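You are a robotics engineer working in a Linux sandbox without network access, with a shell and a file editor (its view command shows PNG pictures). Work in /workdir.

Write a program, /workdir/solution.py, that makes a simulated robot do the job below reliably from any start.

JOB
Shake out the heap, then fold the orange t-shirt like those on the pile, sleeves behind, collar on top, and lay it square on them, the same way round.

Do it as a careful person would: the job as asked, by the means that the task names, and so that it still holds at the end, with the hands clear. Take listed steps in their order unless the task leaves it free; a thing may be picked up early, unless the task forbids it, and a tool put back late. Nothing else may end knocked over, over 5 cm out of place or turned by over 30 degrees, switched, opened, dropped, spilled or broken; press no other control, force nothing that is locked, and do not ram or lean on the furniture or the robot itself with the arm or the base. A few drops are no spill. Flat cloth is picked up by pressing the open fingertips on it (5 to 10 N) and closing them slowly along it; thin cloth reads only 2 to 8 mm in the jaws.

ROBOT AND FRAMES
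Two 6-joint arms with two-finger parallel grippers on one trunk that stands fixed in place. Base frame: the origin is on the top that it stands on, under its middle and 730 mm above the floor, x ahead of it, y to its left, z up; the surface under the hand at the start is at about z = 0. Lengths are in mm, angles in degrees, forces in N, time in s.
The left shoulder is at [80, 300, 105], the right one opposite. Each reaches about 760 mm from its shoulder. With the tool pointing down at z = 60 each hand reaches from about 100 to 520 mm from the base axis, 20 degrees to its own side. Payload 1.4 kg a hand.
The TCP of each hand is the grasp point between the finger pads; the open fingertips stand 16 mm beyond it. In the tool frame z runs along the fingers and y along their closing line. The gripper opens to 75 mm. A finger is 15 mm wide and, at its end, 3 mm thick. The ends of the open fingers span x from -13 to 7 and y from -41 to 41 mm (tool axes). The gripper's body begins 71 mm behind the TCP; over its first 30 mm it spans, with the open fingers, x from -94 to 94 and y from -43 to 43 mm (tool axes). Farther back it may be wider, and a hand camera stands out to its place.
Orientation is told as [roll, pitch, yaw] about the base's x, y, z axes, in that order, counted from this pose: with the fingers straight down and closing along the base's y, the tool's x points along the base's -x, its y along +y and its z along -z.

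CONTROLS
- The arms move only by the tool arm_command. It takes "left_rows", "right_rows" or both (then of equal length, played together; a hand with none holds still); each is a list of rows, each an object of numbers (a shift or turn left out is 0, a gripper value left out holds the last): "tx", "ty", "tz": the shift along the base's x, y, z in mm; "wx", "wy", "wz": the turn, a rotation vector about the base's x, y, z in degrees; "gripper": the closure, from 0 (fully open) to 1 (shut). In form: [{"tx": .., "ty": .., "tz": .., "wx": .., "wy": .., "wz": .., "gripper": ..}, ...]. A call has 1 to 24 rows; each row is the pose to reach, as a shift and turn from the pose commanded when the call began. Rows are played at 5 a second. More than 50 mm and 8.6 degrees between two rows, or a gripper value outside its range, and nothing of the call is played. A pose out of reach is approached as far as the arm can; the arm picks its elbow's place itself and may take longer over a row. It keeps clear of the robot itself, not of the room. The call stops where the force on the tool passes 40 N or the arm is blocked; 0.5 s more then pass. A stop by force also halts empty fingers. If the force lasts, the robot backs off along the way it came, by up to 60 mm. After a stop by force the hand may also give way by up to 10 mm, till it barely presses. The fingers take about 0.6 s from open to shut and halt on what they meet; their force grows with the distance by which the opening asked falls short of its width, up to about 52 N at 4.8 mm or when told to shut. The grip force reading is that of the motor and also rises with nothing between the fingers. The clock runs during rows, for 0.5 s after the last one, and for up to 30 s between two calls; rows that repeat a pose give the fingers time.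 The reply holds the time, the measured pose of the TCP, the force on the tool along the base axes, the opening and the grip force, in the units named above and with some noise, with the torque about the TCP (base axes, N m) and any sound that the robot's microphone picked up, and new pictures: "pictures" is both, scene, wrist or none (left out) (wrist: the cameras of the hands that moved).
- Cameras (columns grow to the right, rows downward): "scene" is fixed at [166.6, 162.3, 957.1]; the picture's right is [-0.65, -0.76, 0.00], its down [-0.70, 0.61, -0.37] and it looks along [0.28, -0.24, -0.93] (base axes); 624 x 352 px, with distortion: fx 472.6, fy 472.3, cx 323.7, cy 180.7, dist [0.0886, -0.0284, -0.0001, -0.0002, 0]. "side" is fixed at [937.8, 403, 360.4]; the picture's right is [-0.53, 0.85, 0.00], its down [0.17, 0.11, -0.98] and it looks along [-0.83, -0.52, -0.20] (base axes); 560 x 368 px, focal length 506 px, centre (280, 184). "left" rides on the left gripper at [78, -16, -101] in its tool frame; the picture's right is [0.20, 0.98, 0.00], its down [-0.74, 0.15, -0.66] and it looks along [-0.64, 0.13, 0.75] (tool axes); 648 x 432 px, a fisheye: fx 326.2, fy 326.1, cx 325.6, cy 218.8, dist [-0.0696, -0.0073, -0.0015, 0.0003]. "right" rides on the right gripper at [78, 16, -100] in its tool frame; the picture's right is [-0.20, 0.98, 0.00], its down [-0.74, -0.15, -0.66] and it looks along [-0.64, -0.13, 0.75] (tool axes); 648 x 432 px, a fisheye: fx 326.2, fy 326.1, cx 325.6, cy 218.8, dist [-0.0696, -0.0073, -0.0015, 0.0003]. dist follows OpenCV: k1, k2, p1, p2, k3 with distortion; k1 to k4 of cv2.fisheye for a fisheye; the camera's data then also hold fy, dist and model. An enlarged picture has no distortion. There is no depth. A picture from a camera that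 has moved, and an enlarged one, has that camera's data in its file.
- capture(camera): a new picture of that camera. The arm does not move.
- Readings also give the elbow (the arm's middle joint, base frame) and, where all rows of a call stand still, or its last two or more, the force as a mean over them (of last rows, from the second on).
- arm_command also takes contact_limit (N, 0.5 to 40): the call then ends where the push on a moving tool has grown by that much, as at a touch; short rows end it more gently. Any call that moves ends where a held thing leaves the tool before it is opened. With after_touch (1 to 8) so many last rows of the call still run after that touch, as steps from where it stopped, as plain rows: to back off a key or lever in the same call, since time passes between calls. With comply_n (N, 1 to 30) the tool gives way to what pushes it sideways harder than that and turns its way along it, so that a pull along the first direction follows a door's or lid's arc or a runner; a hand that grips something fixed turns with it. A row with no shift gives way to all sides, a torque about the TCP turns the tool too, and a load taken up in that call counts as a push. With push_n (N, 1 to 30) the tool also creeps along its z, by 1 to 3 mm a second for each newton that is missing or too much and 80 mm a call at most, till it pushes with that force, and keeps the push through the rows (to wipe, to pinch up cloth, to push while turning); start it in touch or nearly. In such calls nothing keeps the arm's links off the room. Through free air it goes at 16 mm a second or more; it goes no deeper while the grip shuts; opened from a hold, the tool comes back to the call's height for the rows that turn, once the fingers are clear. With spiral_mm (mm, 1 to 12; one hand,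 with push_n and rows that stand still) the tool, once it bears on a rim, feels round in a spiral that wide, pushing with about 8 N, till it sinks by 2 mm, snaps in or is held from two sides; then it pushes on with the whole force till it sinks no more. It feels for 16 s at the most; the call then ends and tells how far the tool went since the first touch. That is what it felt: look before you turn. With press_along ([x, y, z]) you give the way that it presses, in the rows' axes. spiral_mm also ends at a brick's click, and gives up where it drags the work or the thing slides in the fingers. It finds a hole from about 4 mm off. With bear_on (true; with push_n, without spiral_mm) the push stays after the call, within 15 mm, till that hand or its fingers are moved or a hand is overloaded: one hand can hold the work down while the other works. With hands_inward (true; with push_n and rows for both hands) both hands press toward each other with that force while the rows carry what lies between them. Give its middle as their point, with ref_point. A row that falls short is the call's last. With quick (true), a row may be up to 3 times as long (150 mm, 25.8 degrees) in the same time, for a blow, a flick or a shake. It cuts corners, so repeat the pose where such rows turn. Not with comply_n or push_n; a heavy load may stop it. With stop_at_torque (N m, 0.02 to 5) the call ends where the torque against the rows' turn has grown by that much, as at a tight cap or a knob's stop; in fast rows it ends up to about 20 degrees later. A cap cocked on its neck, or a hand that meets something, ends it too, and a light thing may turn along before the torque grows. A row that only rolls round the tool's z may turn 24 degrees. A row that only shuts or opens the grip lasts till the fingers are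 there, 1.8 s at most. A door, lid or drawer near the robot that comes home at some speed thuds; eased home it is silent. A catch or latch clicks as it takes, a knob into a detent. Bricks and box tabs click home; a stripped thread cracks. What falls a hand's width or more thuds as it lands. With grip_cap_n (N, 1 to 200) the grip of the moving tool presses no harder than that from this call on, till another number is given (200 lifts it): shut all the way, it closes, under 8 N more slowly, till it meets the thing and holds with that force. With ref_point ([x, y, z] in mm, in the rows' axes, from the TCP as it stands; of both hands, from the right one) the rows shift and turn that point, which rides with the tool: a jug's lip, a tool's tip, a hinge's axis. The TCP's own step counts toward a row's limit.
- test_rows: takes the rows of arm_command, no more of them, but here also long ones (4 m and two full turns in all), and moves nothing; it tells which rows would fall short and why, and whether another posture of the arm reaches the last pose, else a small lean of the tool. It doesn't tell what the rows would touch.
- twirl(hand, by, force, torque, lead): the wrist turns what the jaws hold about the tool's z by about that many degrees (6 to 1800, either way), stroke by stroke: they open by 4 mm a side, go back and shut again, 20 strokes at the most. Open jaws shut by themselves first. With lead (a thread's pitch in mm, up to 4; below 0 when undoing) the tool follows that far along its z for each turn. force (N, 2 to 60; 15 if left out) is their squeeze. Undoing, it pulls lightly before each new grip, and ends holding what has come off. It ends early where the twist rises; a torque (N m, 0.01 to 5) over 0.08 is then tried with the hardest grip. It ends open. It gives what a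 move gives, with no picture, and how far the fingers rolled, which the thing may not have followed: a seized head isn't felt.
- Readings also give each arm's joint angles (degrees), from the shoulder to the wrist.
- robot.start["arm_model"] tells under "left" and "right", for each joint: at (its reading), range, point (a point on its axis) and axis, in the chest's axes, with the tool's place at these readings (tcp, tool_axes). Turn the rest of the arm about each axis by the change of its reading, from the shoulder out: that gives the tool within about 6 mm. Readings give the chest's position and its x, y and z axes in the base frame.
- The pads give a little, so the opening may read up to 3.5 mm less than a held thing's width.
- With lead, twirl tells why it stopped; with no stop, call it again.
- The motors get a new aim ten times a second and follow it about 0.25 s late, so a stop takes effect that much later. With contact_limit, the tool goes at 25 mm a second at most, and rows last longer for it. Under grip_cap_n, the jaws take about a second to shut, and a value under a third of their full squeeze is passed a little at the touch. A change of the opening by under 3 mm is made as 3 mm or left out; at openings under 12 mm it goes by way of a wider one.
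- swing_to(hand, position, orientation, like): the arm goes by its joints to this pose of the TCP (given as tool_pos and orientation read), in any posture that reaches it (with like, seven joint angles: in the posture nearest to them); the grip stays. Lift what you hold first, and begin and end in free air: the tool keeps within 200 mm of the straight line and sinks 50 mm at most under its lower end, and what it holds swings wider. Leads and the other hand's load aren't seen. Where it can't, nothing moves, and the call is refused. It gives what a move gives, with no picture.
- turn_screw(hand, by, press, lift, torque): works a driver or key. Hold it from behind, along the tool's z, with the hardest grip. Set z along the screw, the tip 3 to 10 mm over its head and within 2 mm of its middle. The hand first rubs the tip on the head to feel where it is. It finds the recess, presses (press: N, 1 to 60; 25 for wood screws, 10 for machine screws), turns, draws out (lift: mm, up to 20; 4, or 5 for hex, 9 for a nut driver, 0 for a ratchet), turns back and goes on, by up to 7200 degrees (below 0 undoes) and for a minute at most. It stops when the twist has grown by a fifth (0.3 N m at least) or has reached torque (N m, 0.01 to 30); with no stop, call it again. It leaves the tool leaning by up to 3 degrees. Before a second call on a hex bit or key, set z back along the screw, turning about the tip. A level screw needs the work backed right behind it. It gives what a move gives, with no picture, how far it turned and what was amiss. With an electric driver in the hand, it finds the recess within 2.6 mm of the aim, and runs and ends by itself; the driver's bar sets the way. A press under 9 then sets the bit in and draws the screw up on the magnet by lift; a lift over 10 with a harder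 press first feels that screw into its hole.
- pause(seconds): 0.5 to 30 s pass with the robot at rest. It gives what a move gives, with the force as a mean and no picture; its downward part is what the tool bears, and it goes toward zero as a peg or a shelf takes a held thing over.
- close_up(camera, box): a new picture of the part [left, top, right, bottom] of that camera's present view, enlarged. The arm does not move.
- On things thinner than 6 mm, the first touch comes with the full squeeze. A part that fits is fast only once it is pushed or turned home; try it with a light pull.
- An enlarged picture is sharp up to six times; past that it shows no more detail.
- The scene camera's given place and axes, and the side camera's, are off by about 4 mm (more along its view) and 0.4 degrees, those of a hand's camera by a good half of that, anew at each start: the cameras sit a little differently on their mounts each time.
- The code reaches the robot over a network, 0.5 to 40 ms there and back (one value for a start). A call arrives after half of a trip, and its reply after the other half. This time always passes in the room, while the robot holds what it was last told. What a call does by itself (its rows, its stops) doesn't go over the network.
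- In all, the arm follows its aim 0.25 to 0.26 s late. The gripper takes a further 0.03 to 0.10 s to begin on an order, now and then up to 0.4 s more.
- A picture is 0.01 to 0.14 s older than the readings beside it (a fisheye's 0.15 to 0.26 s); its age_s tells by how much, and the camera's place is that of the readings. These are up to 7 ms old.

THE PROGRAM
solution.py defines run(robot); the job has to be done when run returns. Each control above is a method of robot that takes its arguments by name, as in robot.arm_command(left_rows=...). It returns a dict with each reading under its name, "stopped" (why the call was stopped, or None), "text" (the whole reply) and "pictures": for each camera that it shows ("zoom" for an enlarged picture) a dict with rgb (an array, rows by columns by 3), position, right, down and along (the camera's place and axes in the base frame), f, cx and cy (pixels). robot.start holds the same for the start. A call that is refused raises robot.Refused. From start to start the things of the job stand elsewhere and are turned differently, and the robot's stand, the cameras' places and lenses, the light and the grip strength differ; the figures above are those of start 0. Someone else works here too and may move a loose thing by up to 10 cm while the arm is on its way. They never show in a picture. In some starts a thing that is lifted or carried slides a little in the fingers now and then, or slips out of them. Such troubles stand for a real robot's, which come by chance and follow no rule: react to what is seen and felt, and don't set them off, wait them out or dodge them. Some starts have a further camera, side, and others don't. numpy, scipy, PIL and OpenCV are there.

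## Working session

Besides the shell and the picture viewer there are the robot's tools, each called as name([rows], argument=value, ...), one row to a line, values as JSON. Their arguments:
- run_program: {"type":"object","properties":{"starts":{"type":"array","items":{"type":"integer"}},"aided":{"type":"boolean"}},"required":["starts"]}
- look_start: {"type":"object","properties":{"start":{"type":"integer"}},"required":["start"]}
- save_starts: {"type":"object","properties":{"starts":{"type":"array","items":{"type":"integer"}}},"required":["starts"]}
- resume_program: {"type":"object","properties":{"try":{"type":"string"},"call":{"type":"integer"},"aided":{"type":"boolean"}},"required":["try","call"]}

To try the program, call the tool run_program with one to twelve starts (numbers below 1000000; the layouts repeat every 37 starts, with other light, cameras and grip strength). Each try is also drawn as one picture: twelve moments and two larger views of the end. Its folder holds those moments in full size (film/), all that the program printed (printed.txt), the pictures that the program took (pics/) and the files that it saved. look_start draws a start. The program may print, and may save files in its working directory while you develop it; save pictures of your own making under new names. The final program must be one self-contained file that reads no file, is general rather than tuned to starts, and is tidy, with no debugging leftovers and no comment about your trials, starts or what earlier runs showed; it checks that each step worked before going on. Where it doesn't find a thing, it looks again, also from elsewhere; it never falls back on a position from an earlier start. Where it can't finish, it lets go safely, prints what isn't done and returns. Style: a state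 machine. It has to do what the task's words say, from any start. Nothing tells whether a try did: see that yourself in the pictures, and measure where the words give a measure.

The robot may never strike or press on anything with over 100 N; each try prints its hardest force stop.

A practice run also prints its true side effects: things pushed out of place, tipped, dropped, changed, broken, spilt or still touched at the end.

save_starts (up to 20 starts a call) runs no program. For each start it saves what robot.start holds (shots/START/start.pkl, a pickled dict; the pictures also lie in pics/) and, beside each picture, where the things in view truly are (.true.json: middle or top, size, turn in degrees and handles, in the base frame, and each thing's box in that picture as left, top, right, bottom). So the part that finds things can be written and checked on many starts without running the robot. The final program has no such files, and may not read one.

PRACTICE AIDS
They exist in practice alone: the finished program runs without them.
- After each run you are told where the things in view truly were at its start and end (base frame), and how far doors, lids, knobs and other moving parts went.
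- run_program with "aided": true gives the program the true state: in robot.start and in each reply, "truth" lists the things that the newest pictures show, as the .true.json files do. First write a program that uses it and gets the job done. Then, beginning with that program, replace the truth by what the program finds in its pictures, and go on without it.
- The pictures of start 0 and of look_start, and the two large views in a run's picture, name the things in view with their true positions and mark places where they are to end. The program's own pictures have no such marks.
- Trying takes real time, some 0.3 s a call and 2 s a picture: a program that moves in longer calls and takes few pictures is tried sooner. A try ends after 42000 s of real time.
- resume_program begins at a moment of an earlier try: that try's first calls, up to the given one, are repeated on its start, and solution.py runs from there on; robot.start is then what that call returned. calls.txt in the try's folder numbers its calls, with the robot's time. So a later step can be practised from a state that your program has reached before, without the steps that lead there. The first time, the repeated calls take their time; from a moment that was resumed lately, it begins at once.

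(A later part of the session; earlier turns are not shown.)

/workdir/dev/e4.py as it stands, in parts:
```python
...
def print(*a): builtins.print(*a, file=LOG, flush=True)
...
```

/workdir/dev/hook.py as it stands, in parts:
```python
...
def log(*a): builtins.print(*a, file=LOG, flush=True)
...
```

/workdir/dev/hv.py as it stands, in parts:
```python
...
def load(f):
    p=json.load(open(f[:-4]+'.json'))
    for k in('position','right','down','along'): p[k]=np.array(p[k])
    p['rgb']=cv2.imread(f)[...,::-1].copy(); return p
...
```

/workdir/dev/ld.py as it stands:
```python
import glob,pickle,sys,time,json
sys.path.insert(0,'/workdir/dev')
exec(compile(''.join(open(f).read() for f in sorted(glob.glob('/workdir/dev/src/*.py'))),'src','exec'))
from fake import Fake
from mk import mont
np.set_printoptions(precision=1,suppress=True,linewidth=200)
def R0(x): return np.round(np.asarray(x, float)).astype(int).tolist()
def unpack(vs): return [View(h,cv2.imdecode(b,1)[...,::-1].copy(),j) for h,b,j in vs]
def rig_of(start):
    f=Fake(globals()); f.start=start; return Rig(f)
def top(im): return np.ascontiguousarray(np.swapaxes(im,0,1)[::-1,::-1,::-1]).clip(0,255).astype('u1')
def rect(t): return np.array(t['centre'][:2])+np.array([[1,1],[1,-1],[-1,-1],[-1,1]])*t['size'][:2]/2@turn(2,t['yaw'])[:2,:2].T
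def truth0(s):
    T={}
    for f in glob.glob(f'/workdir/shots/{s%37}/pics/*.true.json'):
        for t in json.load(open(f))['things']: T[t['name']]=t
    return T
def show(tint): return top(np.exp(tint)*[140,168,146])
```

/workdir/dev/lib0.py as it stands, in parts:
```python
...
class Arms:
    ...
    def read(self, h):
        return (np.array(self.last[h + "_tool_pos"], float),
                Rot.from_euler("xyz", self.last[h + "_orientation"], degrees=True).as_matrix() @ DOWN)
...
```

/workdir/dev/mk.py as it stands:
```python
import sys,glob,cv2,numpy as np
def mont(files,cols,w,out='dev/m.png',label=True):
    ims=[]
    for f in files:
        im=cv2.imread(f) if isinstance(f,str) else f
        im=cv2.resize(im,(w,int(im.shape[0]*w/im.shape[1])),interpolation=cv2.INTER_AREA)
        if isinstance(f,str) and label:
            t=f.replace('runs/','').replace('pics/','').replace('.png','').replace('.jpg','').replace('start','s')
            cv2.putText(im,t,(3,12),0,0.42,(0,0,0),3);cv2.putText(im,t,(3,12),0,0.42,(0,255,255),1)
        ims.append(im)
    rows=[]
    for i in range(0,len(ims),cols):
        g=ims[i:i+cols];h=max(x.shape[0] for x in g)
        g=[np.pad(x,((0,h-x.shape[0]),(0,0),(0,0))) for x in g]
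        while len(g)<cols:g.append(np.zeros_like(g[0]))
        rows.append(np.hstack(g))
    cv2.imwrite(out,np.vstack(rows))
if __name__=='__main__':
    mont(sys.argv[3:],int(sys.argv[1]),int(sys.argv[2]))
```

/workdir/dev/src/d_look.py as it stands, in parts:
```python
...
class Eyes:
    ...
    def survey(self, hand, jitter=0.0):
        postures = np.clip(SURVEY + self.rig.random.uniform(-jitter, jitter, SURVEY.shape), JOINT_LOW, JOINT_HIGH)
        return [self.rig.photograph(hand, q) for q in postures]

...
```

View /workdir/dev/m0.png

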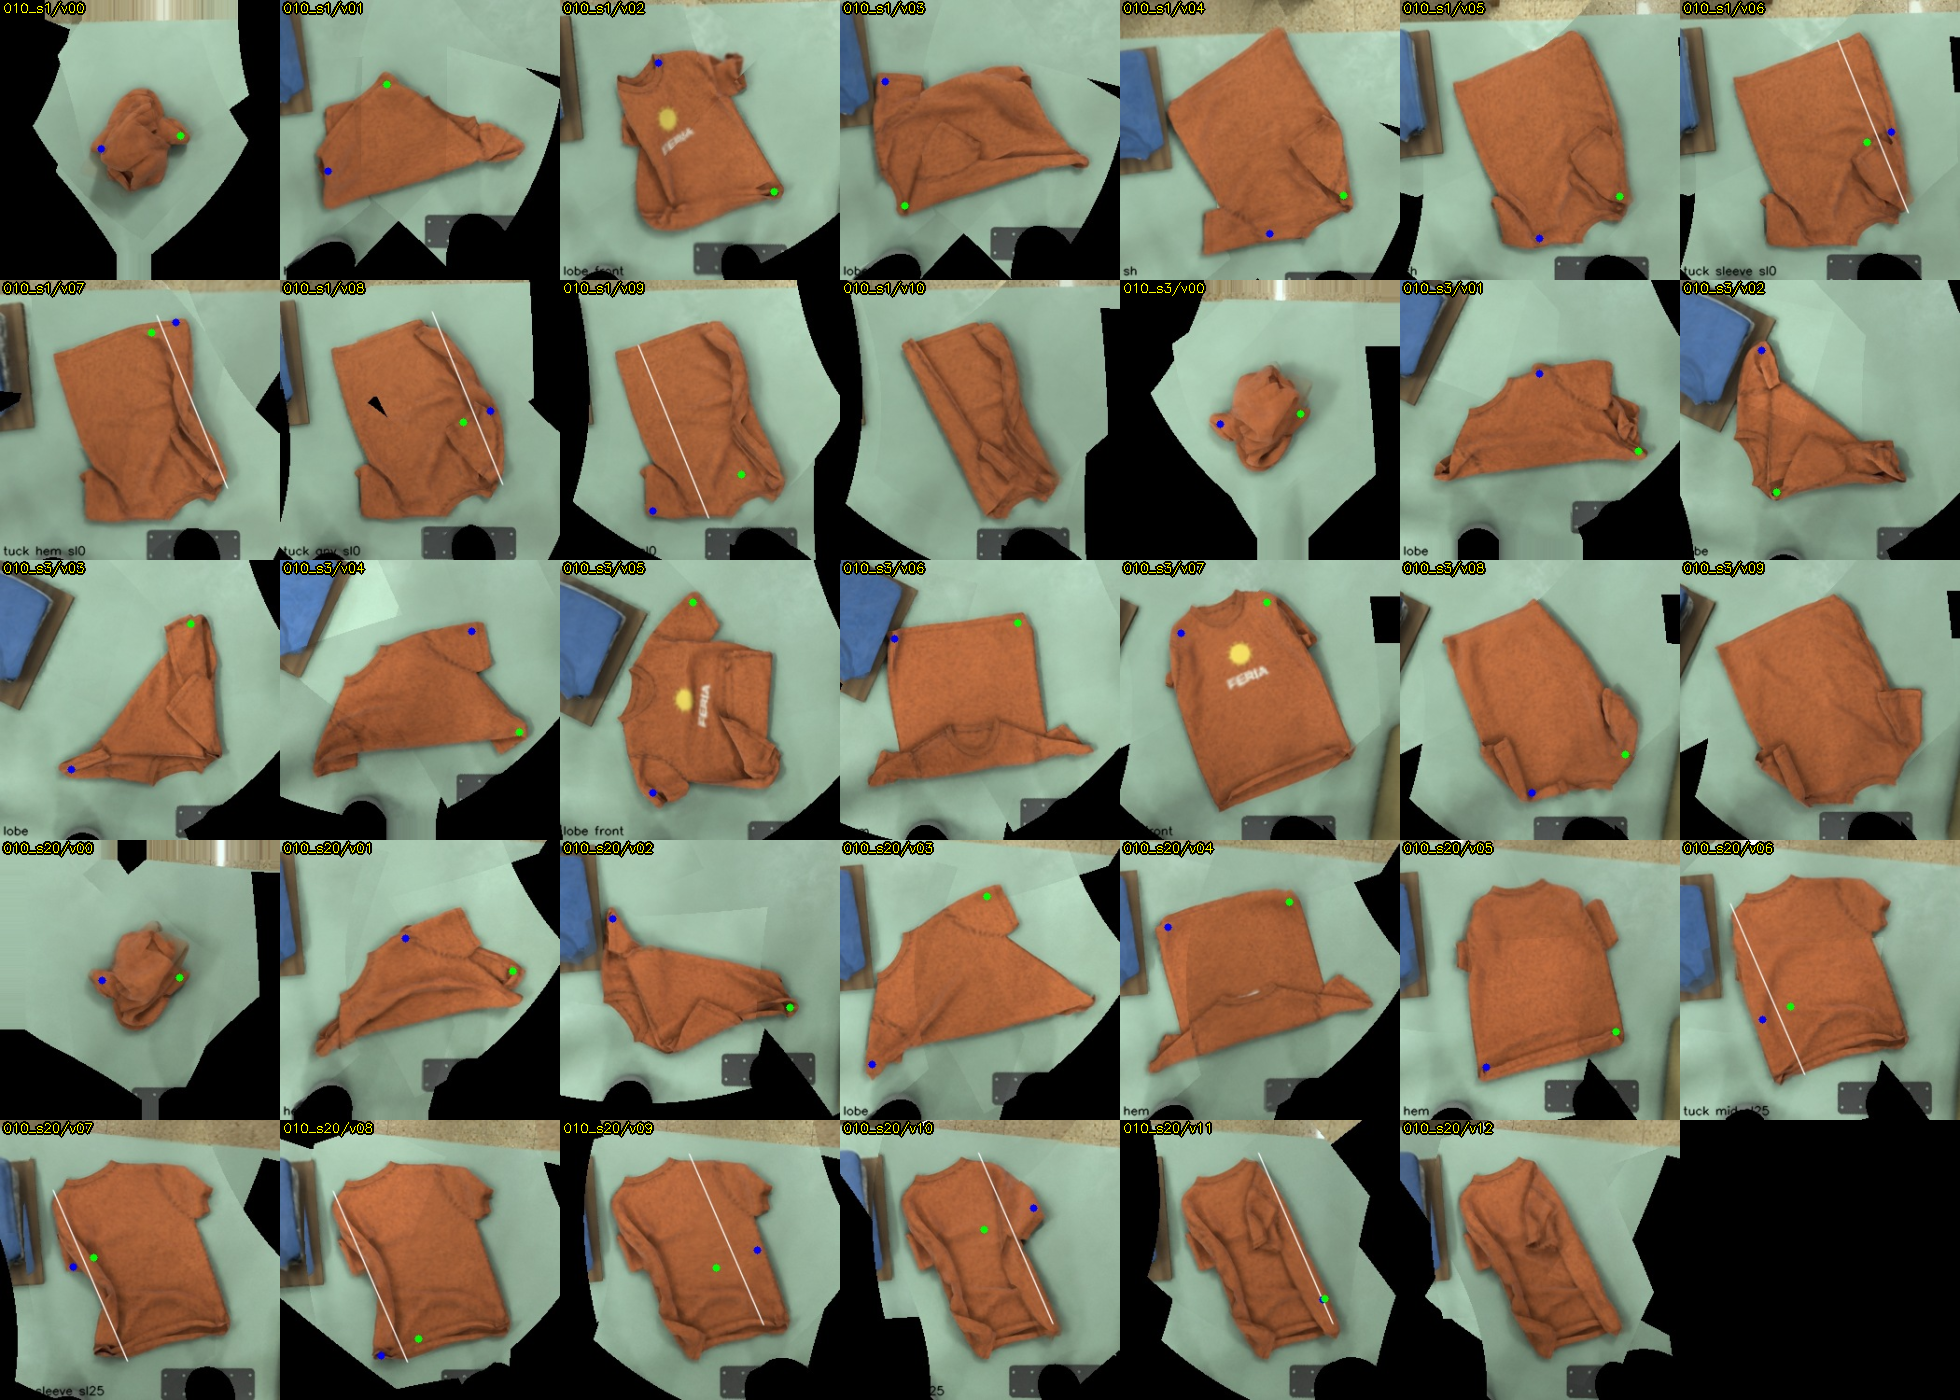

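View /workdir/dev/m1.png

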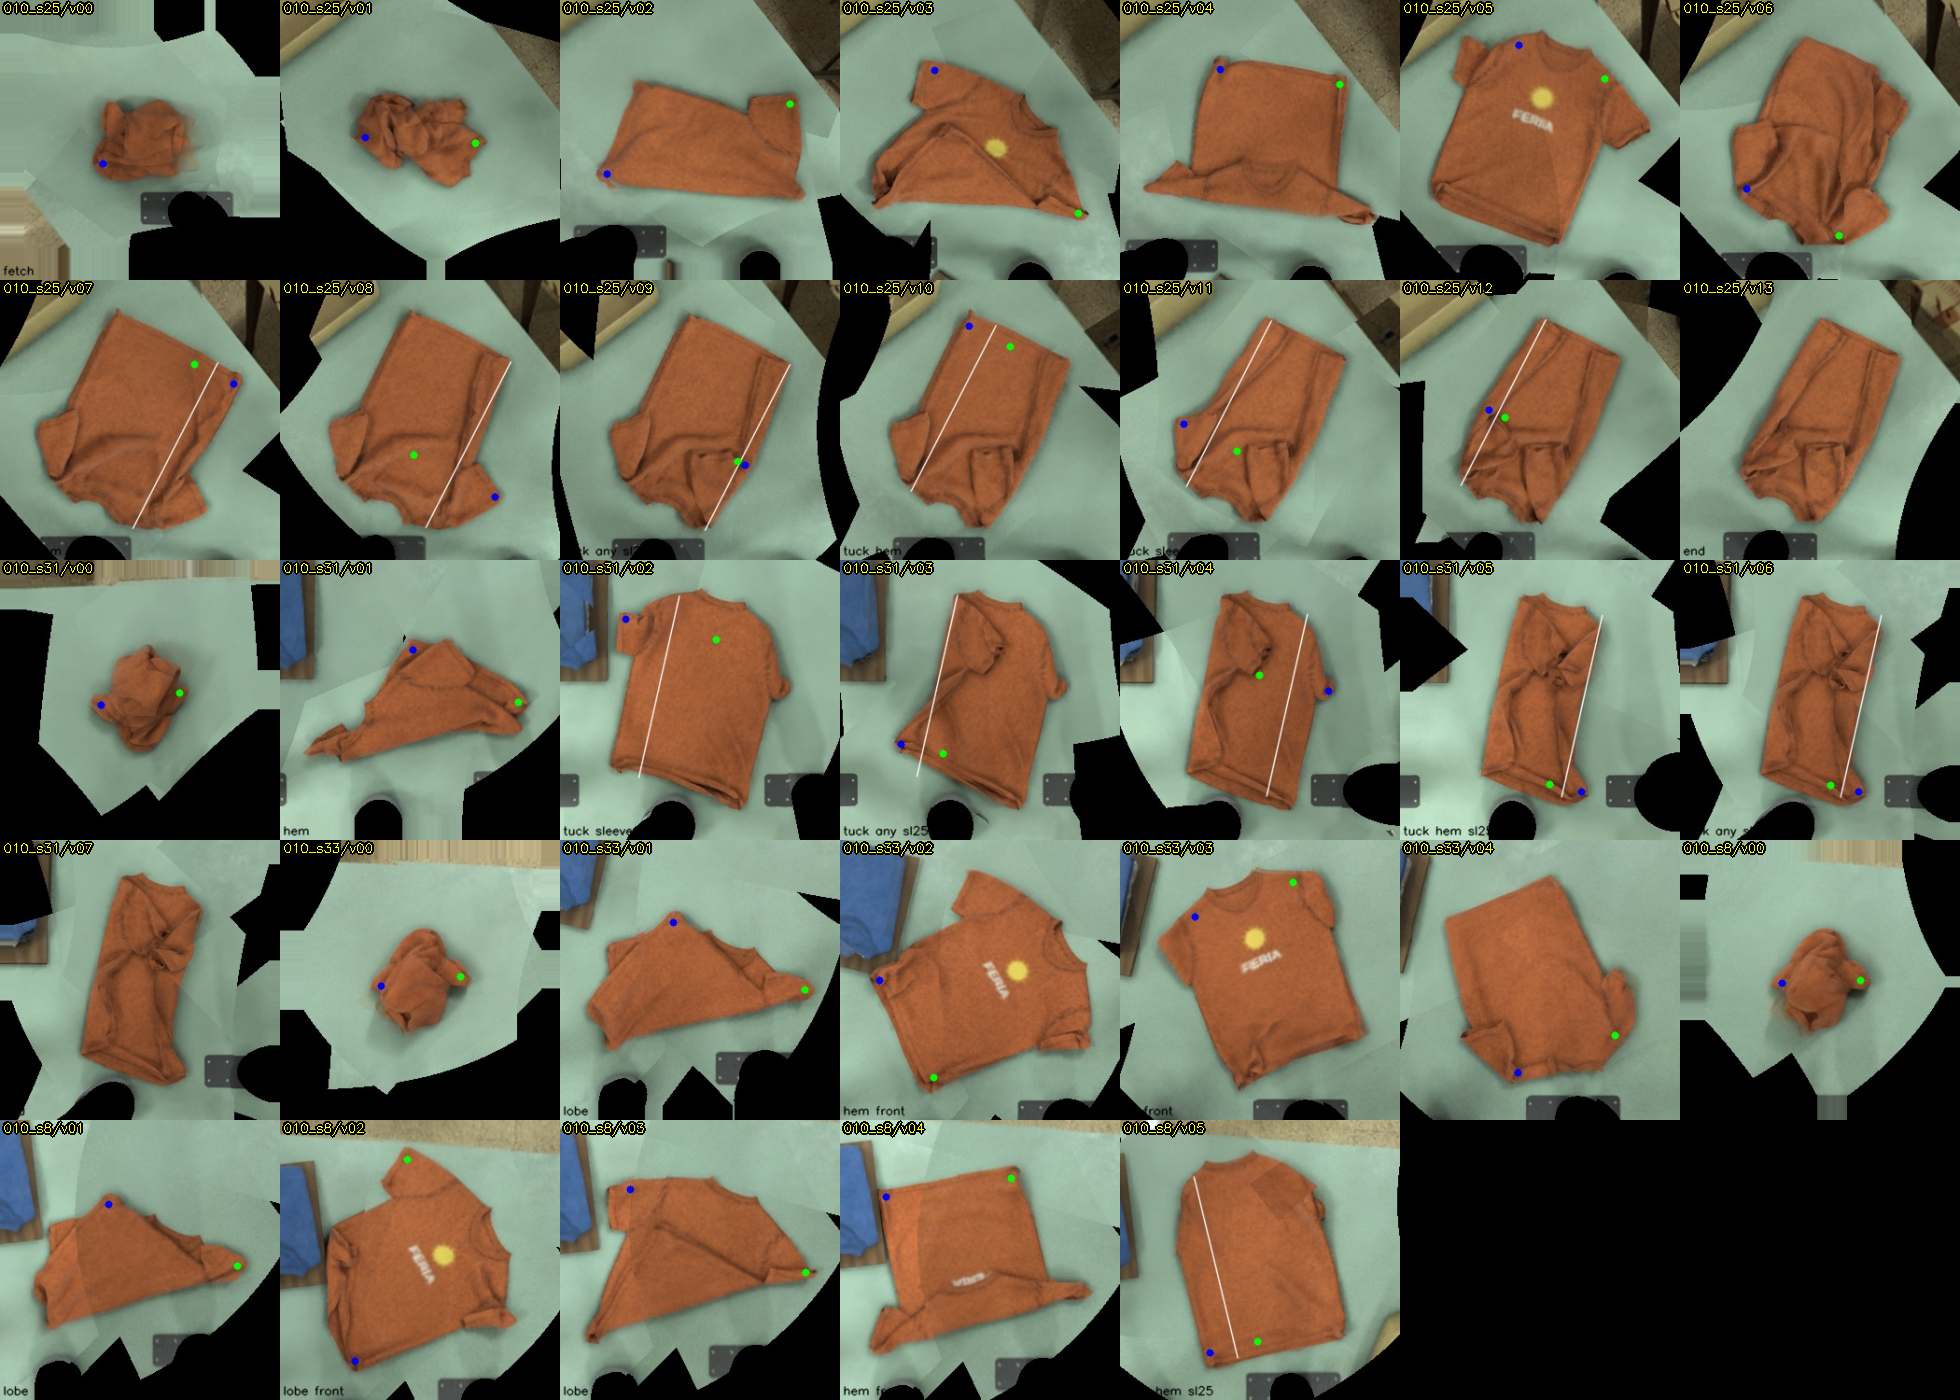

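View /workdir/dev/m.png

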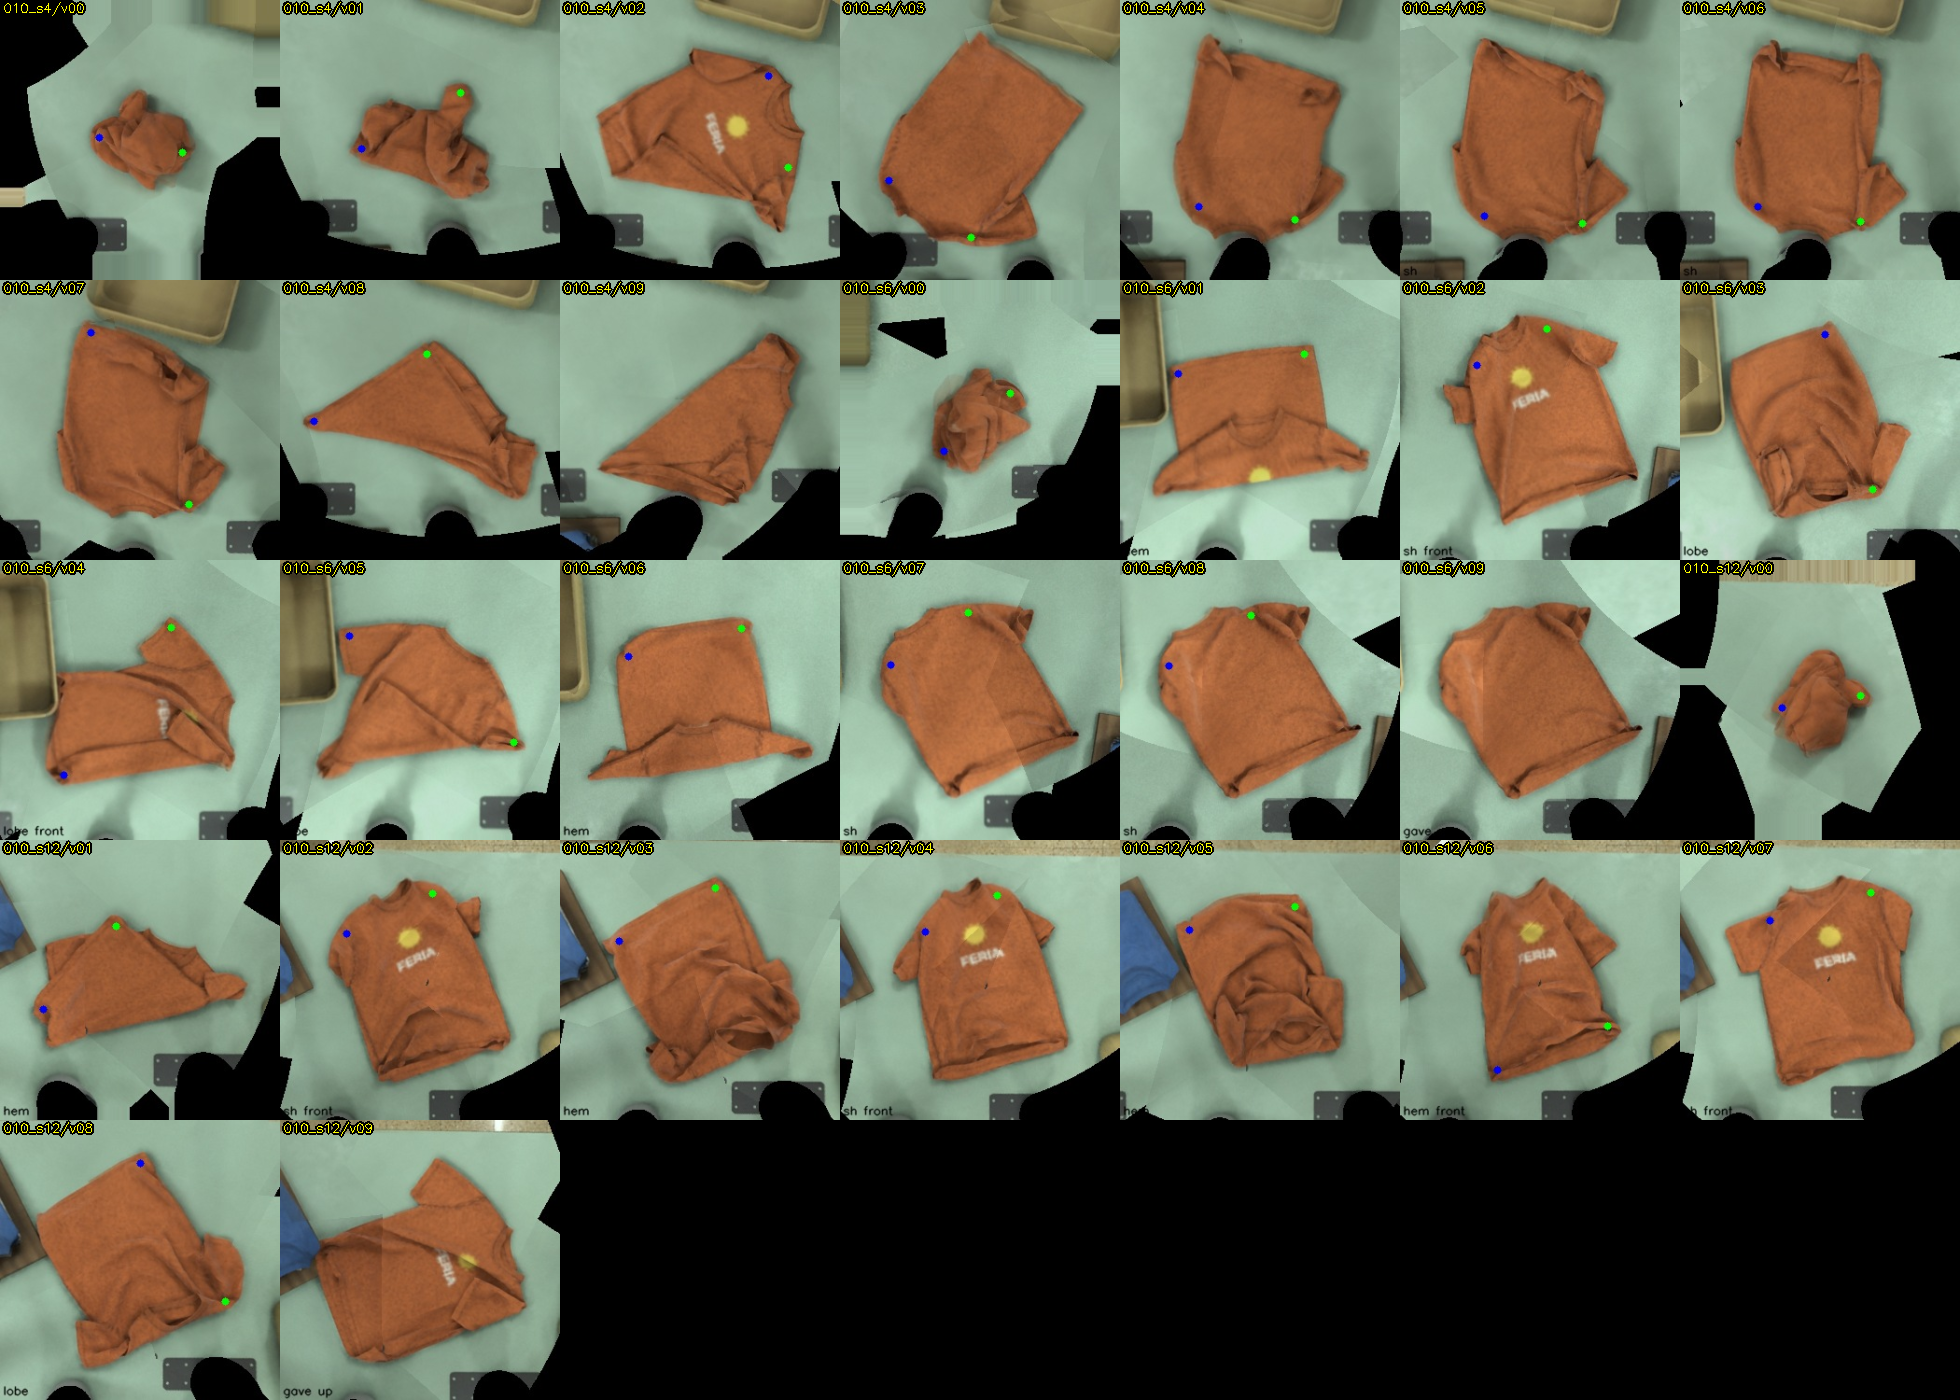

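```bash
cd /workdir; for s in 8 33 31 6; do echo "== $s"; grep -B2 -A1 -E 'STOPPED|ODD' runs/010_start$s/log.txt | cut -c1-520 | head -12; done; tail -22 runs/010_start31/calls.txt | cut -c1-150; grep LOOK runs/010_start31/log.txt | cut -c1-220; for s in 0 1 2 3 4 6 8 12 20 25 31 33; do grep '^  #' runs/010_start$s/log.txt | tail -1 | cut -c1-50; done
```

```text
== 8
TUCK hem [('left', (90.0, 10.0, -7.0))]
  #150 t=269.6 (+5.7, 22 rows, real 1734) l [127, -131, 31] F[-1, 1, 2] w2.1 r [179, -504, 342] F[1, 1, 0] w0.0  
  #151 t=271.7 (+2.1, 9 rows, real 1759) l [150, -218, 72] F[0, 4, -1] w2.1 r [179, -504, 342] F[0, 0, 1] w0.0  ODD ['left hand out of reach, approached as far as the arm can: row 8 (row 8: the arm would meet the other arm; short by 10.0 mm and 1.0 degrees)']
SETBACK a move ended early: out of reach
  #152 t=273.8 (+2.1, 10 rows, real 1775) l [147, -212, 153] F[-1, 2, 0] w49.8 r [177, -504, 342] F[1, 0, 1] w0.0  ODD ['left hand out of reach, approached as far as the arm can: row 7 (row 7: the arm would meet the other arm; short by 18.0 mm and 1.0 degrees)']
Traceback (most recent call last):
== 33
  #137 t=265.2 (+0.7, 1 rows, real 1680) l [374, -60, 504] F[3, -2, 2] w5.3 r [475, -275, 484] F[0, 2, 1] w4.0  
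  #138 t=270.2 (+5.0, 22 rows, real 1743) l [136, -189, 44] F[0, 2, 0] w5.0 r [244, -380, 31] F[2, 0, 0] w4.0  
  #139 t=272.1 (+1.9, 6 rows, real 1767) l [115, -193, 134] F[0, 4, -2] w29.0 r [226, -389, 133] F[0, 1, 0] w28.1  ODD ['left hand out of reach, approached as far as the arm can: row 6 (row 6: the arm would meet the other arm; short by 11.0 mm and 0.0 degrees)']
SETBACK a move ended early: out of reach
  #140 t=273.2 (+1.1, 8 rows, real 1769) l [115, -192, 134] F[0, 1, -1] w50.2 r [226, -389, 133] F[0, 0, 0] w28.1  ODD ['left hand out of reach, approached as far as the arm can: row 3 (row 3: the arm would meet the other arm; short by 26.0 mm and 0.0 degrees)']
Traceback (most recent call last):
== 31
LOOK 5 tuck hem sl25 call 134 area 76900 {'own_corners': [[49, -158, 2], [132, 2, 8], [361, -102, 18], [283, -132, 29]], 'neck': [465, -111, 2], 'top_z': 39, 'lies_open': 0.54}
TUCK hem [('right', (-90.0, 10.0, -35.0))]
  #135 t=236.9 (+3.0, 18 rows, real 1430) l [182, 506, 340] F[1, 0, 0] w0.0 r [60, -140, 38] F[1, 0, 0] w40.0 STOPPED stopped in row 12 (right hand): the arm was blocked (arm near the robot's body); the commanded pose is now the measured one ODD ['stops so far: 1', "stopped in row 12 (right hand): the arm was blocked (arm near the robot's body); the commanded pose is now the measured one"]
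SETBACK a move ended early: stopped in row 12 (right hand): the arm was blocked (arm near the robot's body); the commanded pose is now the measured one
  #136 t=239.6 (+2.7, 9 rows, real 1437) l [181, 505, 349] F[-1, 0, -1] w50.5 r [60, -145, 159] F[-1, 0, -1] w49.7  ODD ['stops so far: 1']
  #137 t=242.4 (+2.8, 11 rows, real 1439) l [150, 20, 262] F[0, 0, 1] w0.0 r [179, -502, 341] F[0, 0, 0] w0.0  ODD ['stops so far: 1']
  #139 t=245.2 (+2.8, 11 rows, real 1442) l [176, 503, 341] F[1, 0, 0] w0.0 r [229, -173, 208] F[0, 0, 0] w0.0  ODD ['stops so far: 1']
  #141 t=246.8 (+1.6, 5 rows, real 1444) l [176, 503, 341] F[0, -1, -1] w0.0 r [423, -68, 242] F[-2, -1, -2] w0.0  ODD ['stops so far: 1']
LOOK 6 tuck any sl25 call 142 area 77148 {'own_corners': [[49, -158, 2], [132, 2, 8], [361, -102, 18], [283, -132, 29]], 'neck': [465, -111, 2], 'top_z': 39, 'lies_open': 0.55}
TUCK any [('right', (-90.0, 20.0, -28.0))]
  #143 t=249.9 (+3.1, 17 rows, real 1451) l [176, 503, 341] F[1, 0, 0] w0.0 r [57, -136, 44] F[1, -1, 0] w40.0 STOPPED stopped in row 12 (right hand): the arm was blocked (arm near the robot's body); the commanded pose is now the measured one ODD ['stops so far: 2', "stopped in row 12 (right hand): the arm was blocked (arm near the robot's body); the commanded pose is now the measured one"]
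SETBACK a move ended early: stopped in row 12 (right hand): the arm was blocked (arm near the robot's body); the commanded pose is now the measured one
== 6
PLAN sh [[382, 1], [489, -174]] (Lane(end=array([135., -60.]), bearing=0.0, run=450.0), [((90.0, -40.0, -14.0), 11.1), ((90.0, 0.0, 14.0), 1.8)]) cpu 0.5
LOOK 8 sh call 180 area 112040 {'own_corners': [[248, -384, 25], [131, -141, 20], [340, -49, 1], [497, -293, 6]], 'neck': [472, -55, 2], 'top_z': 35, 'lies_open': 0.76}
  #181 t=347.6 (+4.2, 19 rows, real 2136) l [384, 2, 36] F[0, 1, 0] w44.6 r [491, -180, 38] F[0, 0, -1] w45.6 STOPPED stopped in row 15 (left hand): the force on the tool passed its limit at 40 N (the readings are from after the stop); the commanded pose is now the measured one ODD ['stops so far: 1, the hardest at 40 N', 'stopped in row 15 (left hand): the force on the tool passed its limit at 40 N (the readings are from after the stop); the commanded pose is now the measured one']
SETBACK a move ended early: stopped in row 15 (left hand): the force on the tool passed its limit at 40 N (the readings are from after the stop); the commanded pose is now the measured one
  #182 t=351.1 (+3.5, 12 rows, real 2154) l [383, 3, 163] F[-1, 1, 0] w50.5 r [488, -183, 166] F[1, 0, 0] w49.9  ODD ['stops so far: 1, the hardest at 40 N']
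  #183 t=354.6 (+3.5, 14 rows, real 2156) l [416, 67, 287] F[1, 0, 1] w0.0 r [180, -505, 345] F[1, -1, 0] w0.0  ODD ['stops so far: 1, the hardest at 40 N']
  #185 t=356.9 (+2.3, 9 rows, real 2158) l [179, 507, 342] F[1, 1, 1] w0.0 r [226, -97, 328] F[1, 1, 0] w0.0  ODD ['stops so far: 1, the hardest at 40 N']
  #187 t=360.9 (+4.0, 17 rows, real 2161) l [179, 507, 342] F[0, -1, 1] w0.0 r [317, -139, 287] F[0, -1, 0] w0.0  ODD ['stops so far: 1, the hardest at 40 N']
LOOK 9 gave up call 188 area 112720 {'own_corners': [[248, -384, 25], [131, -141, 20], [340, -49, 1], [497, -293, 6]], 'neck': [472, -53, 2], 'top_z': 35, 'lies_open': 0.77}
129 230.2 s arm_command
130 230.2 s capture
131 232.3 s arm_command
132 232.4 s capture
133 233.9 s arm_command
134 233.9 s capture
135 236.9 s arm_command
136 239.6 s arm_command
137 242.4 s arm_command
138 242.4 s capture
139 245.2 s arm_command
140 245.2 s capture
141 246.8 s arm_command
142 246.8 s capture
143 249.9 s arm_command
144 252.6 s arm_command
145 255.4 s arm_command
146 255.5 s capture
147 258.2 s arm_command
148 258.2 s capture
149 259.8 s arm_command
150 259.8 s capture
LOOK 0 tips call 74 area 25960 {'own_corners': [[380, -226, 2], [375, -163, 1], [370, -85, 1], [453, -205, 1]], 'neck': [374, -152, 51], 'top_z': 102, 'lies_open': 0.2}
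LOOK 1 hem call 95 area 59532 {'own_corners': [[250, -315, 23], [374, -62, 3], [147, 146, 5], [379, -136, 7]], 'neck': [202, 36, 16], 'top_z': 39, 'lies_open': 0.42}
LOOK 2 tuck sleeve sl25 call 107 area 123780 {'own_corners': [[20, -146, 5], [114, 112, 13], [435, 97, 3], [281, -188, 1]], 'neck': [469, -107, 2], 'top_z': 30, 'lies_open': 0.84}
LOOK 3 tuck any sl25 call 116 area 98404 {'own_corners': [[19, -146, 4], [152, 106, 14], [367, -100, 16], [281, -188, 1]], 'neck': [469, -107, 2], 'top_z': 33, 'lies_open': 0.69}
LOOK 4 tuck sleeve sl25 call 125 area 97652 {'own_corners': [[20, -152, 3], [132, 2, 8], [366, -99, 16], [281, -188, 1]], 'neck': [469, -107, 2], 'top_z': 39, 'lies_open': 0.68}
LOOK 5 tuck hem sl25 call 134 area 76900 {'own_corners': [[49, -158, 2], [132, 2, 8], [361, -102, 18], [283, -132, 29]], 'neck': [465, -111, 2], 'top_z': 39, 'lies_open': 0.54}
LOOK 6 tuck any sl25 call 142 area 77148 {'own_corners': [[49, -158, 2], [132, 2, 8], [361, -102, 18], [283, -132, 29]], 'neck': [465, -111, 2], 'top_z': 39, 'lies_open': 0.55}
LOOK 7 end call 150 area 77360 {'own_corners': [[49, -158, 2], [132, 2, 8], [361, -102, 18], [283, -132, 29]], 'neck': [465, -111, 2], 'top_z': 39, 'lies_open': 0.55}
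  #198 t=428.2 (+3.7, 16 rows, real 3000) l [175, 
  #195 t=402.7 (+1.8, 6 rows, real 2576) l [178, 5
  #202 t=403.1 (+3.3, 14 rows, real 2768) l [179, 
  #199 t=426.0 (+5.0, 22 rows, real 3022) l [176, 
  #196 t=435.8 (+3.8, 16 rows, real 3205) l [178, 
  #187 t=360.9 (+4.0, 17 rows, real 2161) l [179, 
  #152 t=273.8 (+2.1, 10 rows, real 1775) l [147, 
  #194 t=401.2 (+4.4, 19 rows, real 2609) l [180, 
  #211 t=453.1 (+1.8, 6 rows, real 2832) l [179, 5
  #214 t=444.5 (+3.7, 16 rows, real 2648) l [196, 
  #149 t=259.8 (+1.6, 5 rows, real 1464) l [179, 5
  #140 t=273.2 (+1.1, 8 rows, real 1769) l [115, -
```

```bash
cd /workdir; cat > dev/t.py <<'E'
import re,glob
for s in (0,1,2,3,4,6,8,12,20,25,31,33):
    L=open(f'runs/010_start{s}/log.txt').read().split('\n'); out=[]
    for i,l in enumerate(L):
        if l.startswith('LOOK'):
            nx=[x for x in L[i+1:i+6] if x.startswith('  #')]
            for k,x in enumerate(nx[:-1]):
                w=re.findall(r'(-?\d+)\] F\[.*?(-?\d+)\] w([\d.]+)',x)
                if min(int(a[0]) for a in w)<45 and max(float(a[2]) for a in w)<20:
                    w2=re.findall(r'w([\d.]+)',nx[k+1])
                    out.append(' '.join(l.split()[1:3])+' '+'/'.join(f'z{a[0]}F{a[1]}w{b}' for a,b in zip(w,w2) if int(a[0])<100)); break
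    print(s,' | '.join(out))
E
python3 dev/t.py; cat > dev/t.py <<'E'
exec(open('dev/ld.py').read())
ims=[]
for s,n in ((25,5),(33,2),(25,13),(31,7)):
    S=pickle.load(open(f'runs/010_start{s}/survey.pkl','rb')); D=pickle.load(open(f'runs/010_start{s}/look{n:02d}.pkl','rb'))
    V=unpack(D['views']); ims+=[v.rgb[...,::-1] for v in V[:3]]
mont(ims,3,640)
E
python3 dev/t.py
```

```text
0 0 tips z25F2w5.6/z17F3w4.5 | 1 hem z27F2w4.5/z16F8w3.8 | 2 lobe z21F1w4.9/z16F6w3.1 | 3 lobe z20F11w4.2/z17F1w3.8 | 4 lobe z22F1w3.5/z19F14w4.2 | 5 sh z26F3w2.1/z20F6w3.8 | 6 sh z23F4w4.2/z17F10w3.5 | 7 sh z24F4w3.8/z18F11w3.5 | 8 hem z22F4w4.5/z18F1w4.2
1 0 tips z18F0w4.9/z18F3w4.1 | 1 hem z21F6w5.2/z18F4w2.9 | 2 lobe z16F1w2.9/z19F11w4.1 | 3 lobe z18F3w4.1/z23F7w4.9 | 4 sh z23F3w3.5/z19F8w4.9 | 5 sh z24F5w3.8/z19F8w5.2 | 6 tuck z19F4w3.5 | 7 tuck z19F1w2.9 | 8 tuck z19F6w3.8 | 9 tuck z22F10w3.5
2 0 tips z23F1w4.7/z16F4w5.1 | 1 hem z23F7w5.0/z17F3w4.1 | 2 sh z24F2w1.9/z18F2w3.6 | 3 lobe z22F1w1.8/z20F11w5.2 | 4 lobe z23F5w2.2/z17F3w3.0 | 5 lobe z22F1w3.9/z20F11w3.6 | 6 lobe z24F9w4.4/z19F3w4.8 | 7 sh z21F2w2.9/z20F7w4.6 | 8 sh z25F5w3.5/z17F10w3.0
3 0 tips z14F2w3.5/z19F3w4.5 | 1 lobe z21F2w3.9/z15F11w5.1 | 2 lobe z22F5w4.3/z24F9w5.0 | 3 lobe z18F7w4.3/z22F3w4.0 | 4 lobe z15F2w4.4/z17F12w3.6 | 5 lobe z19F5w4.6/z15F2w4.2 | 6 hem z18F2w2.5/z19F2w3.9 | 7 sh z16F0w3.3/z18F4w4.4 | 8 sh z16F3w5.0/z18F9w4.5
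4 0 tips z20F7w4.8/z32F6w6.8 | 1 lobe z20F10w5.0/z23F3w3.5 | 2 sh z25F0w4.0/z24F7w3.8 | 3 sh z20F7w3.8/z30F3w3.2 | 4 sh z25F6w4.0/z23F7w4.8 | 5 sh z28F3w3.5/z23F11w3.2 | 6 sh z25F7w3.2/z22F7w4.2 | 7 lobe z21F1w2.0/z22F7w5.5 | 8 hem z19F10w3.0/z26F4w3.8
6 0 tips z21F5w4.7/z19F7w4.0 | 1 hem z20F3w3.1/z18F1w2.5 | 2 sh z19F2w2.5/z20F0w3.7 | 3 lobe z16F2w4.3/z23F9w5.0 | 4 lobe z19F9w3.4/z20F2w2.2 | 5 lobe z19F2w4.3/z18F8w4.7 | 6 hem z20F3w6.5/z18F3w4.3 | 7 sh z34F10w50.2/z19F2w50.2
8 0 tips z27F2w5.1/z18F3w4.2 | 1 lobe z27F1w4.5/z19F9w4.2 | 2 lobe z23F4w3.6/z25F1w2.7 | 3 lobe z24F1w3.0/z16F1w3.0 | 4 hem z23F1w3.3/z21F1w5.1 | 5 tuck z31F2w2.1
12 0 tips z23F2w6.5/z18F4w4.7 | 1 hem z22F8w5.0/z19F4w2.9 | 2 sh z22F1w2.9/z19F2w2.5 | 3 hem z21F1w4.0/z19F1w4.0 | 4 sh z24F3w1.8/z19F0w2.9 | 5 hem z21F1w4.0/z18F2w2.2 | 6 hem z25F5w4.0/z18F10w4.0 | 7 sh z24F0w4.3/z18F2w4.3 | 8 lobe z25F2w2.9/z21F10w3.2
20 0 tips z22F3w4.9/z17F4w4.9 | 1 hem z27F3w6.1/z20F6w3.0 | 2 lobe z20F3w3.8/z16F7w3.4 | 3 lobe z19F8w4.9/z19F2w2.7 | 4 hem z21F2w3.0/z20F2w4.6 | 5 hem z23F5w4.9/z20F11w4.2 | 6 tuck z21F6w3.8 | 7 tuck z20F3w3.4 | 8 tuck z22F6w2.7 | 9 tuck z17F1w2.3 | 10 tuck z20F1w3.4 | 11 tuck z19F7w4.2
25 0 fetch z22F10w4.6 | 1 tips z18F4w6.1/z22F2w4.2 | 2 lobe z18F8w3.0/z20F3w3.0 | 3 lobe z19F2w3.8/z18F9w4.2 | 4 hem z20F1w4.6/z21F2w4.2 | 5 sh z21F-1w2.3/z24F2w4.9 | 6 sh z20F10w2.7/z26F5w4.6 | 7 tuck z22F1w2.7 | 8 tuck z19F6w2.7 | 9 tuck z19F6w3.8 | 10 tuck z22F1w2.3 | 11 tuck z18F3w2.7 | 12 tuck z19F4w3.8
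31 0 tips z21F4w3.8/z20F2w4.9 | 1 hem z21F2w3.0/z20F8w4.1 | 2 tuck z20F3w3.5 | 3 tuck z25F3w3.5 | 4 tuck z16F4w3.5
33 0 tips z33F0w5.0/z19F2w5.0 | 1 lobe z28F1w3.3/z18F9w3.3 | 2 hem z31F6w5.0/z23F8w5.0 | 3 sh z31F0w2.6/z18F1w3.6 | 4 sh z34F2w5.0/z19F6w4.0
```

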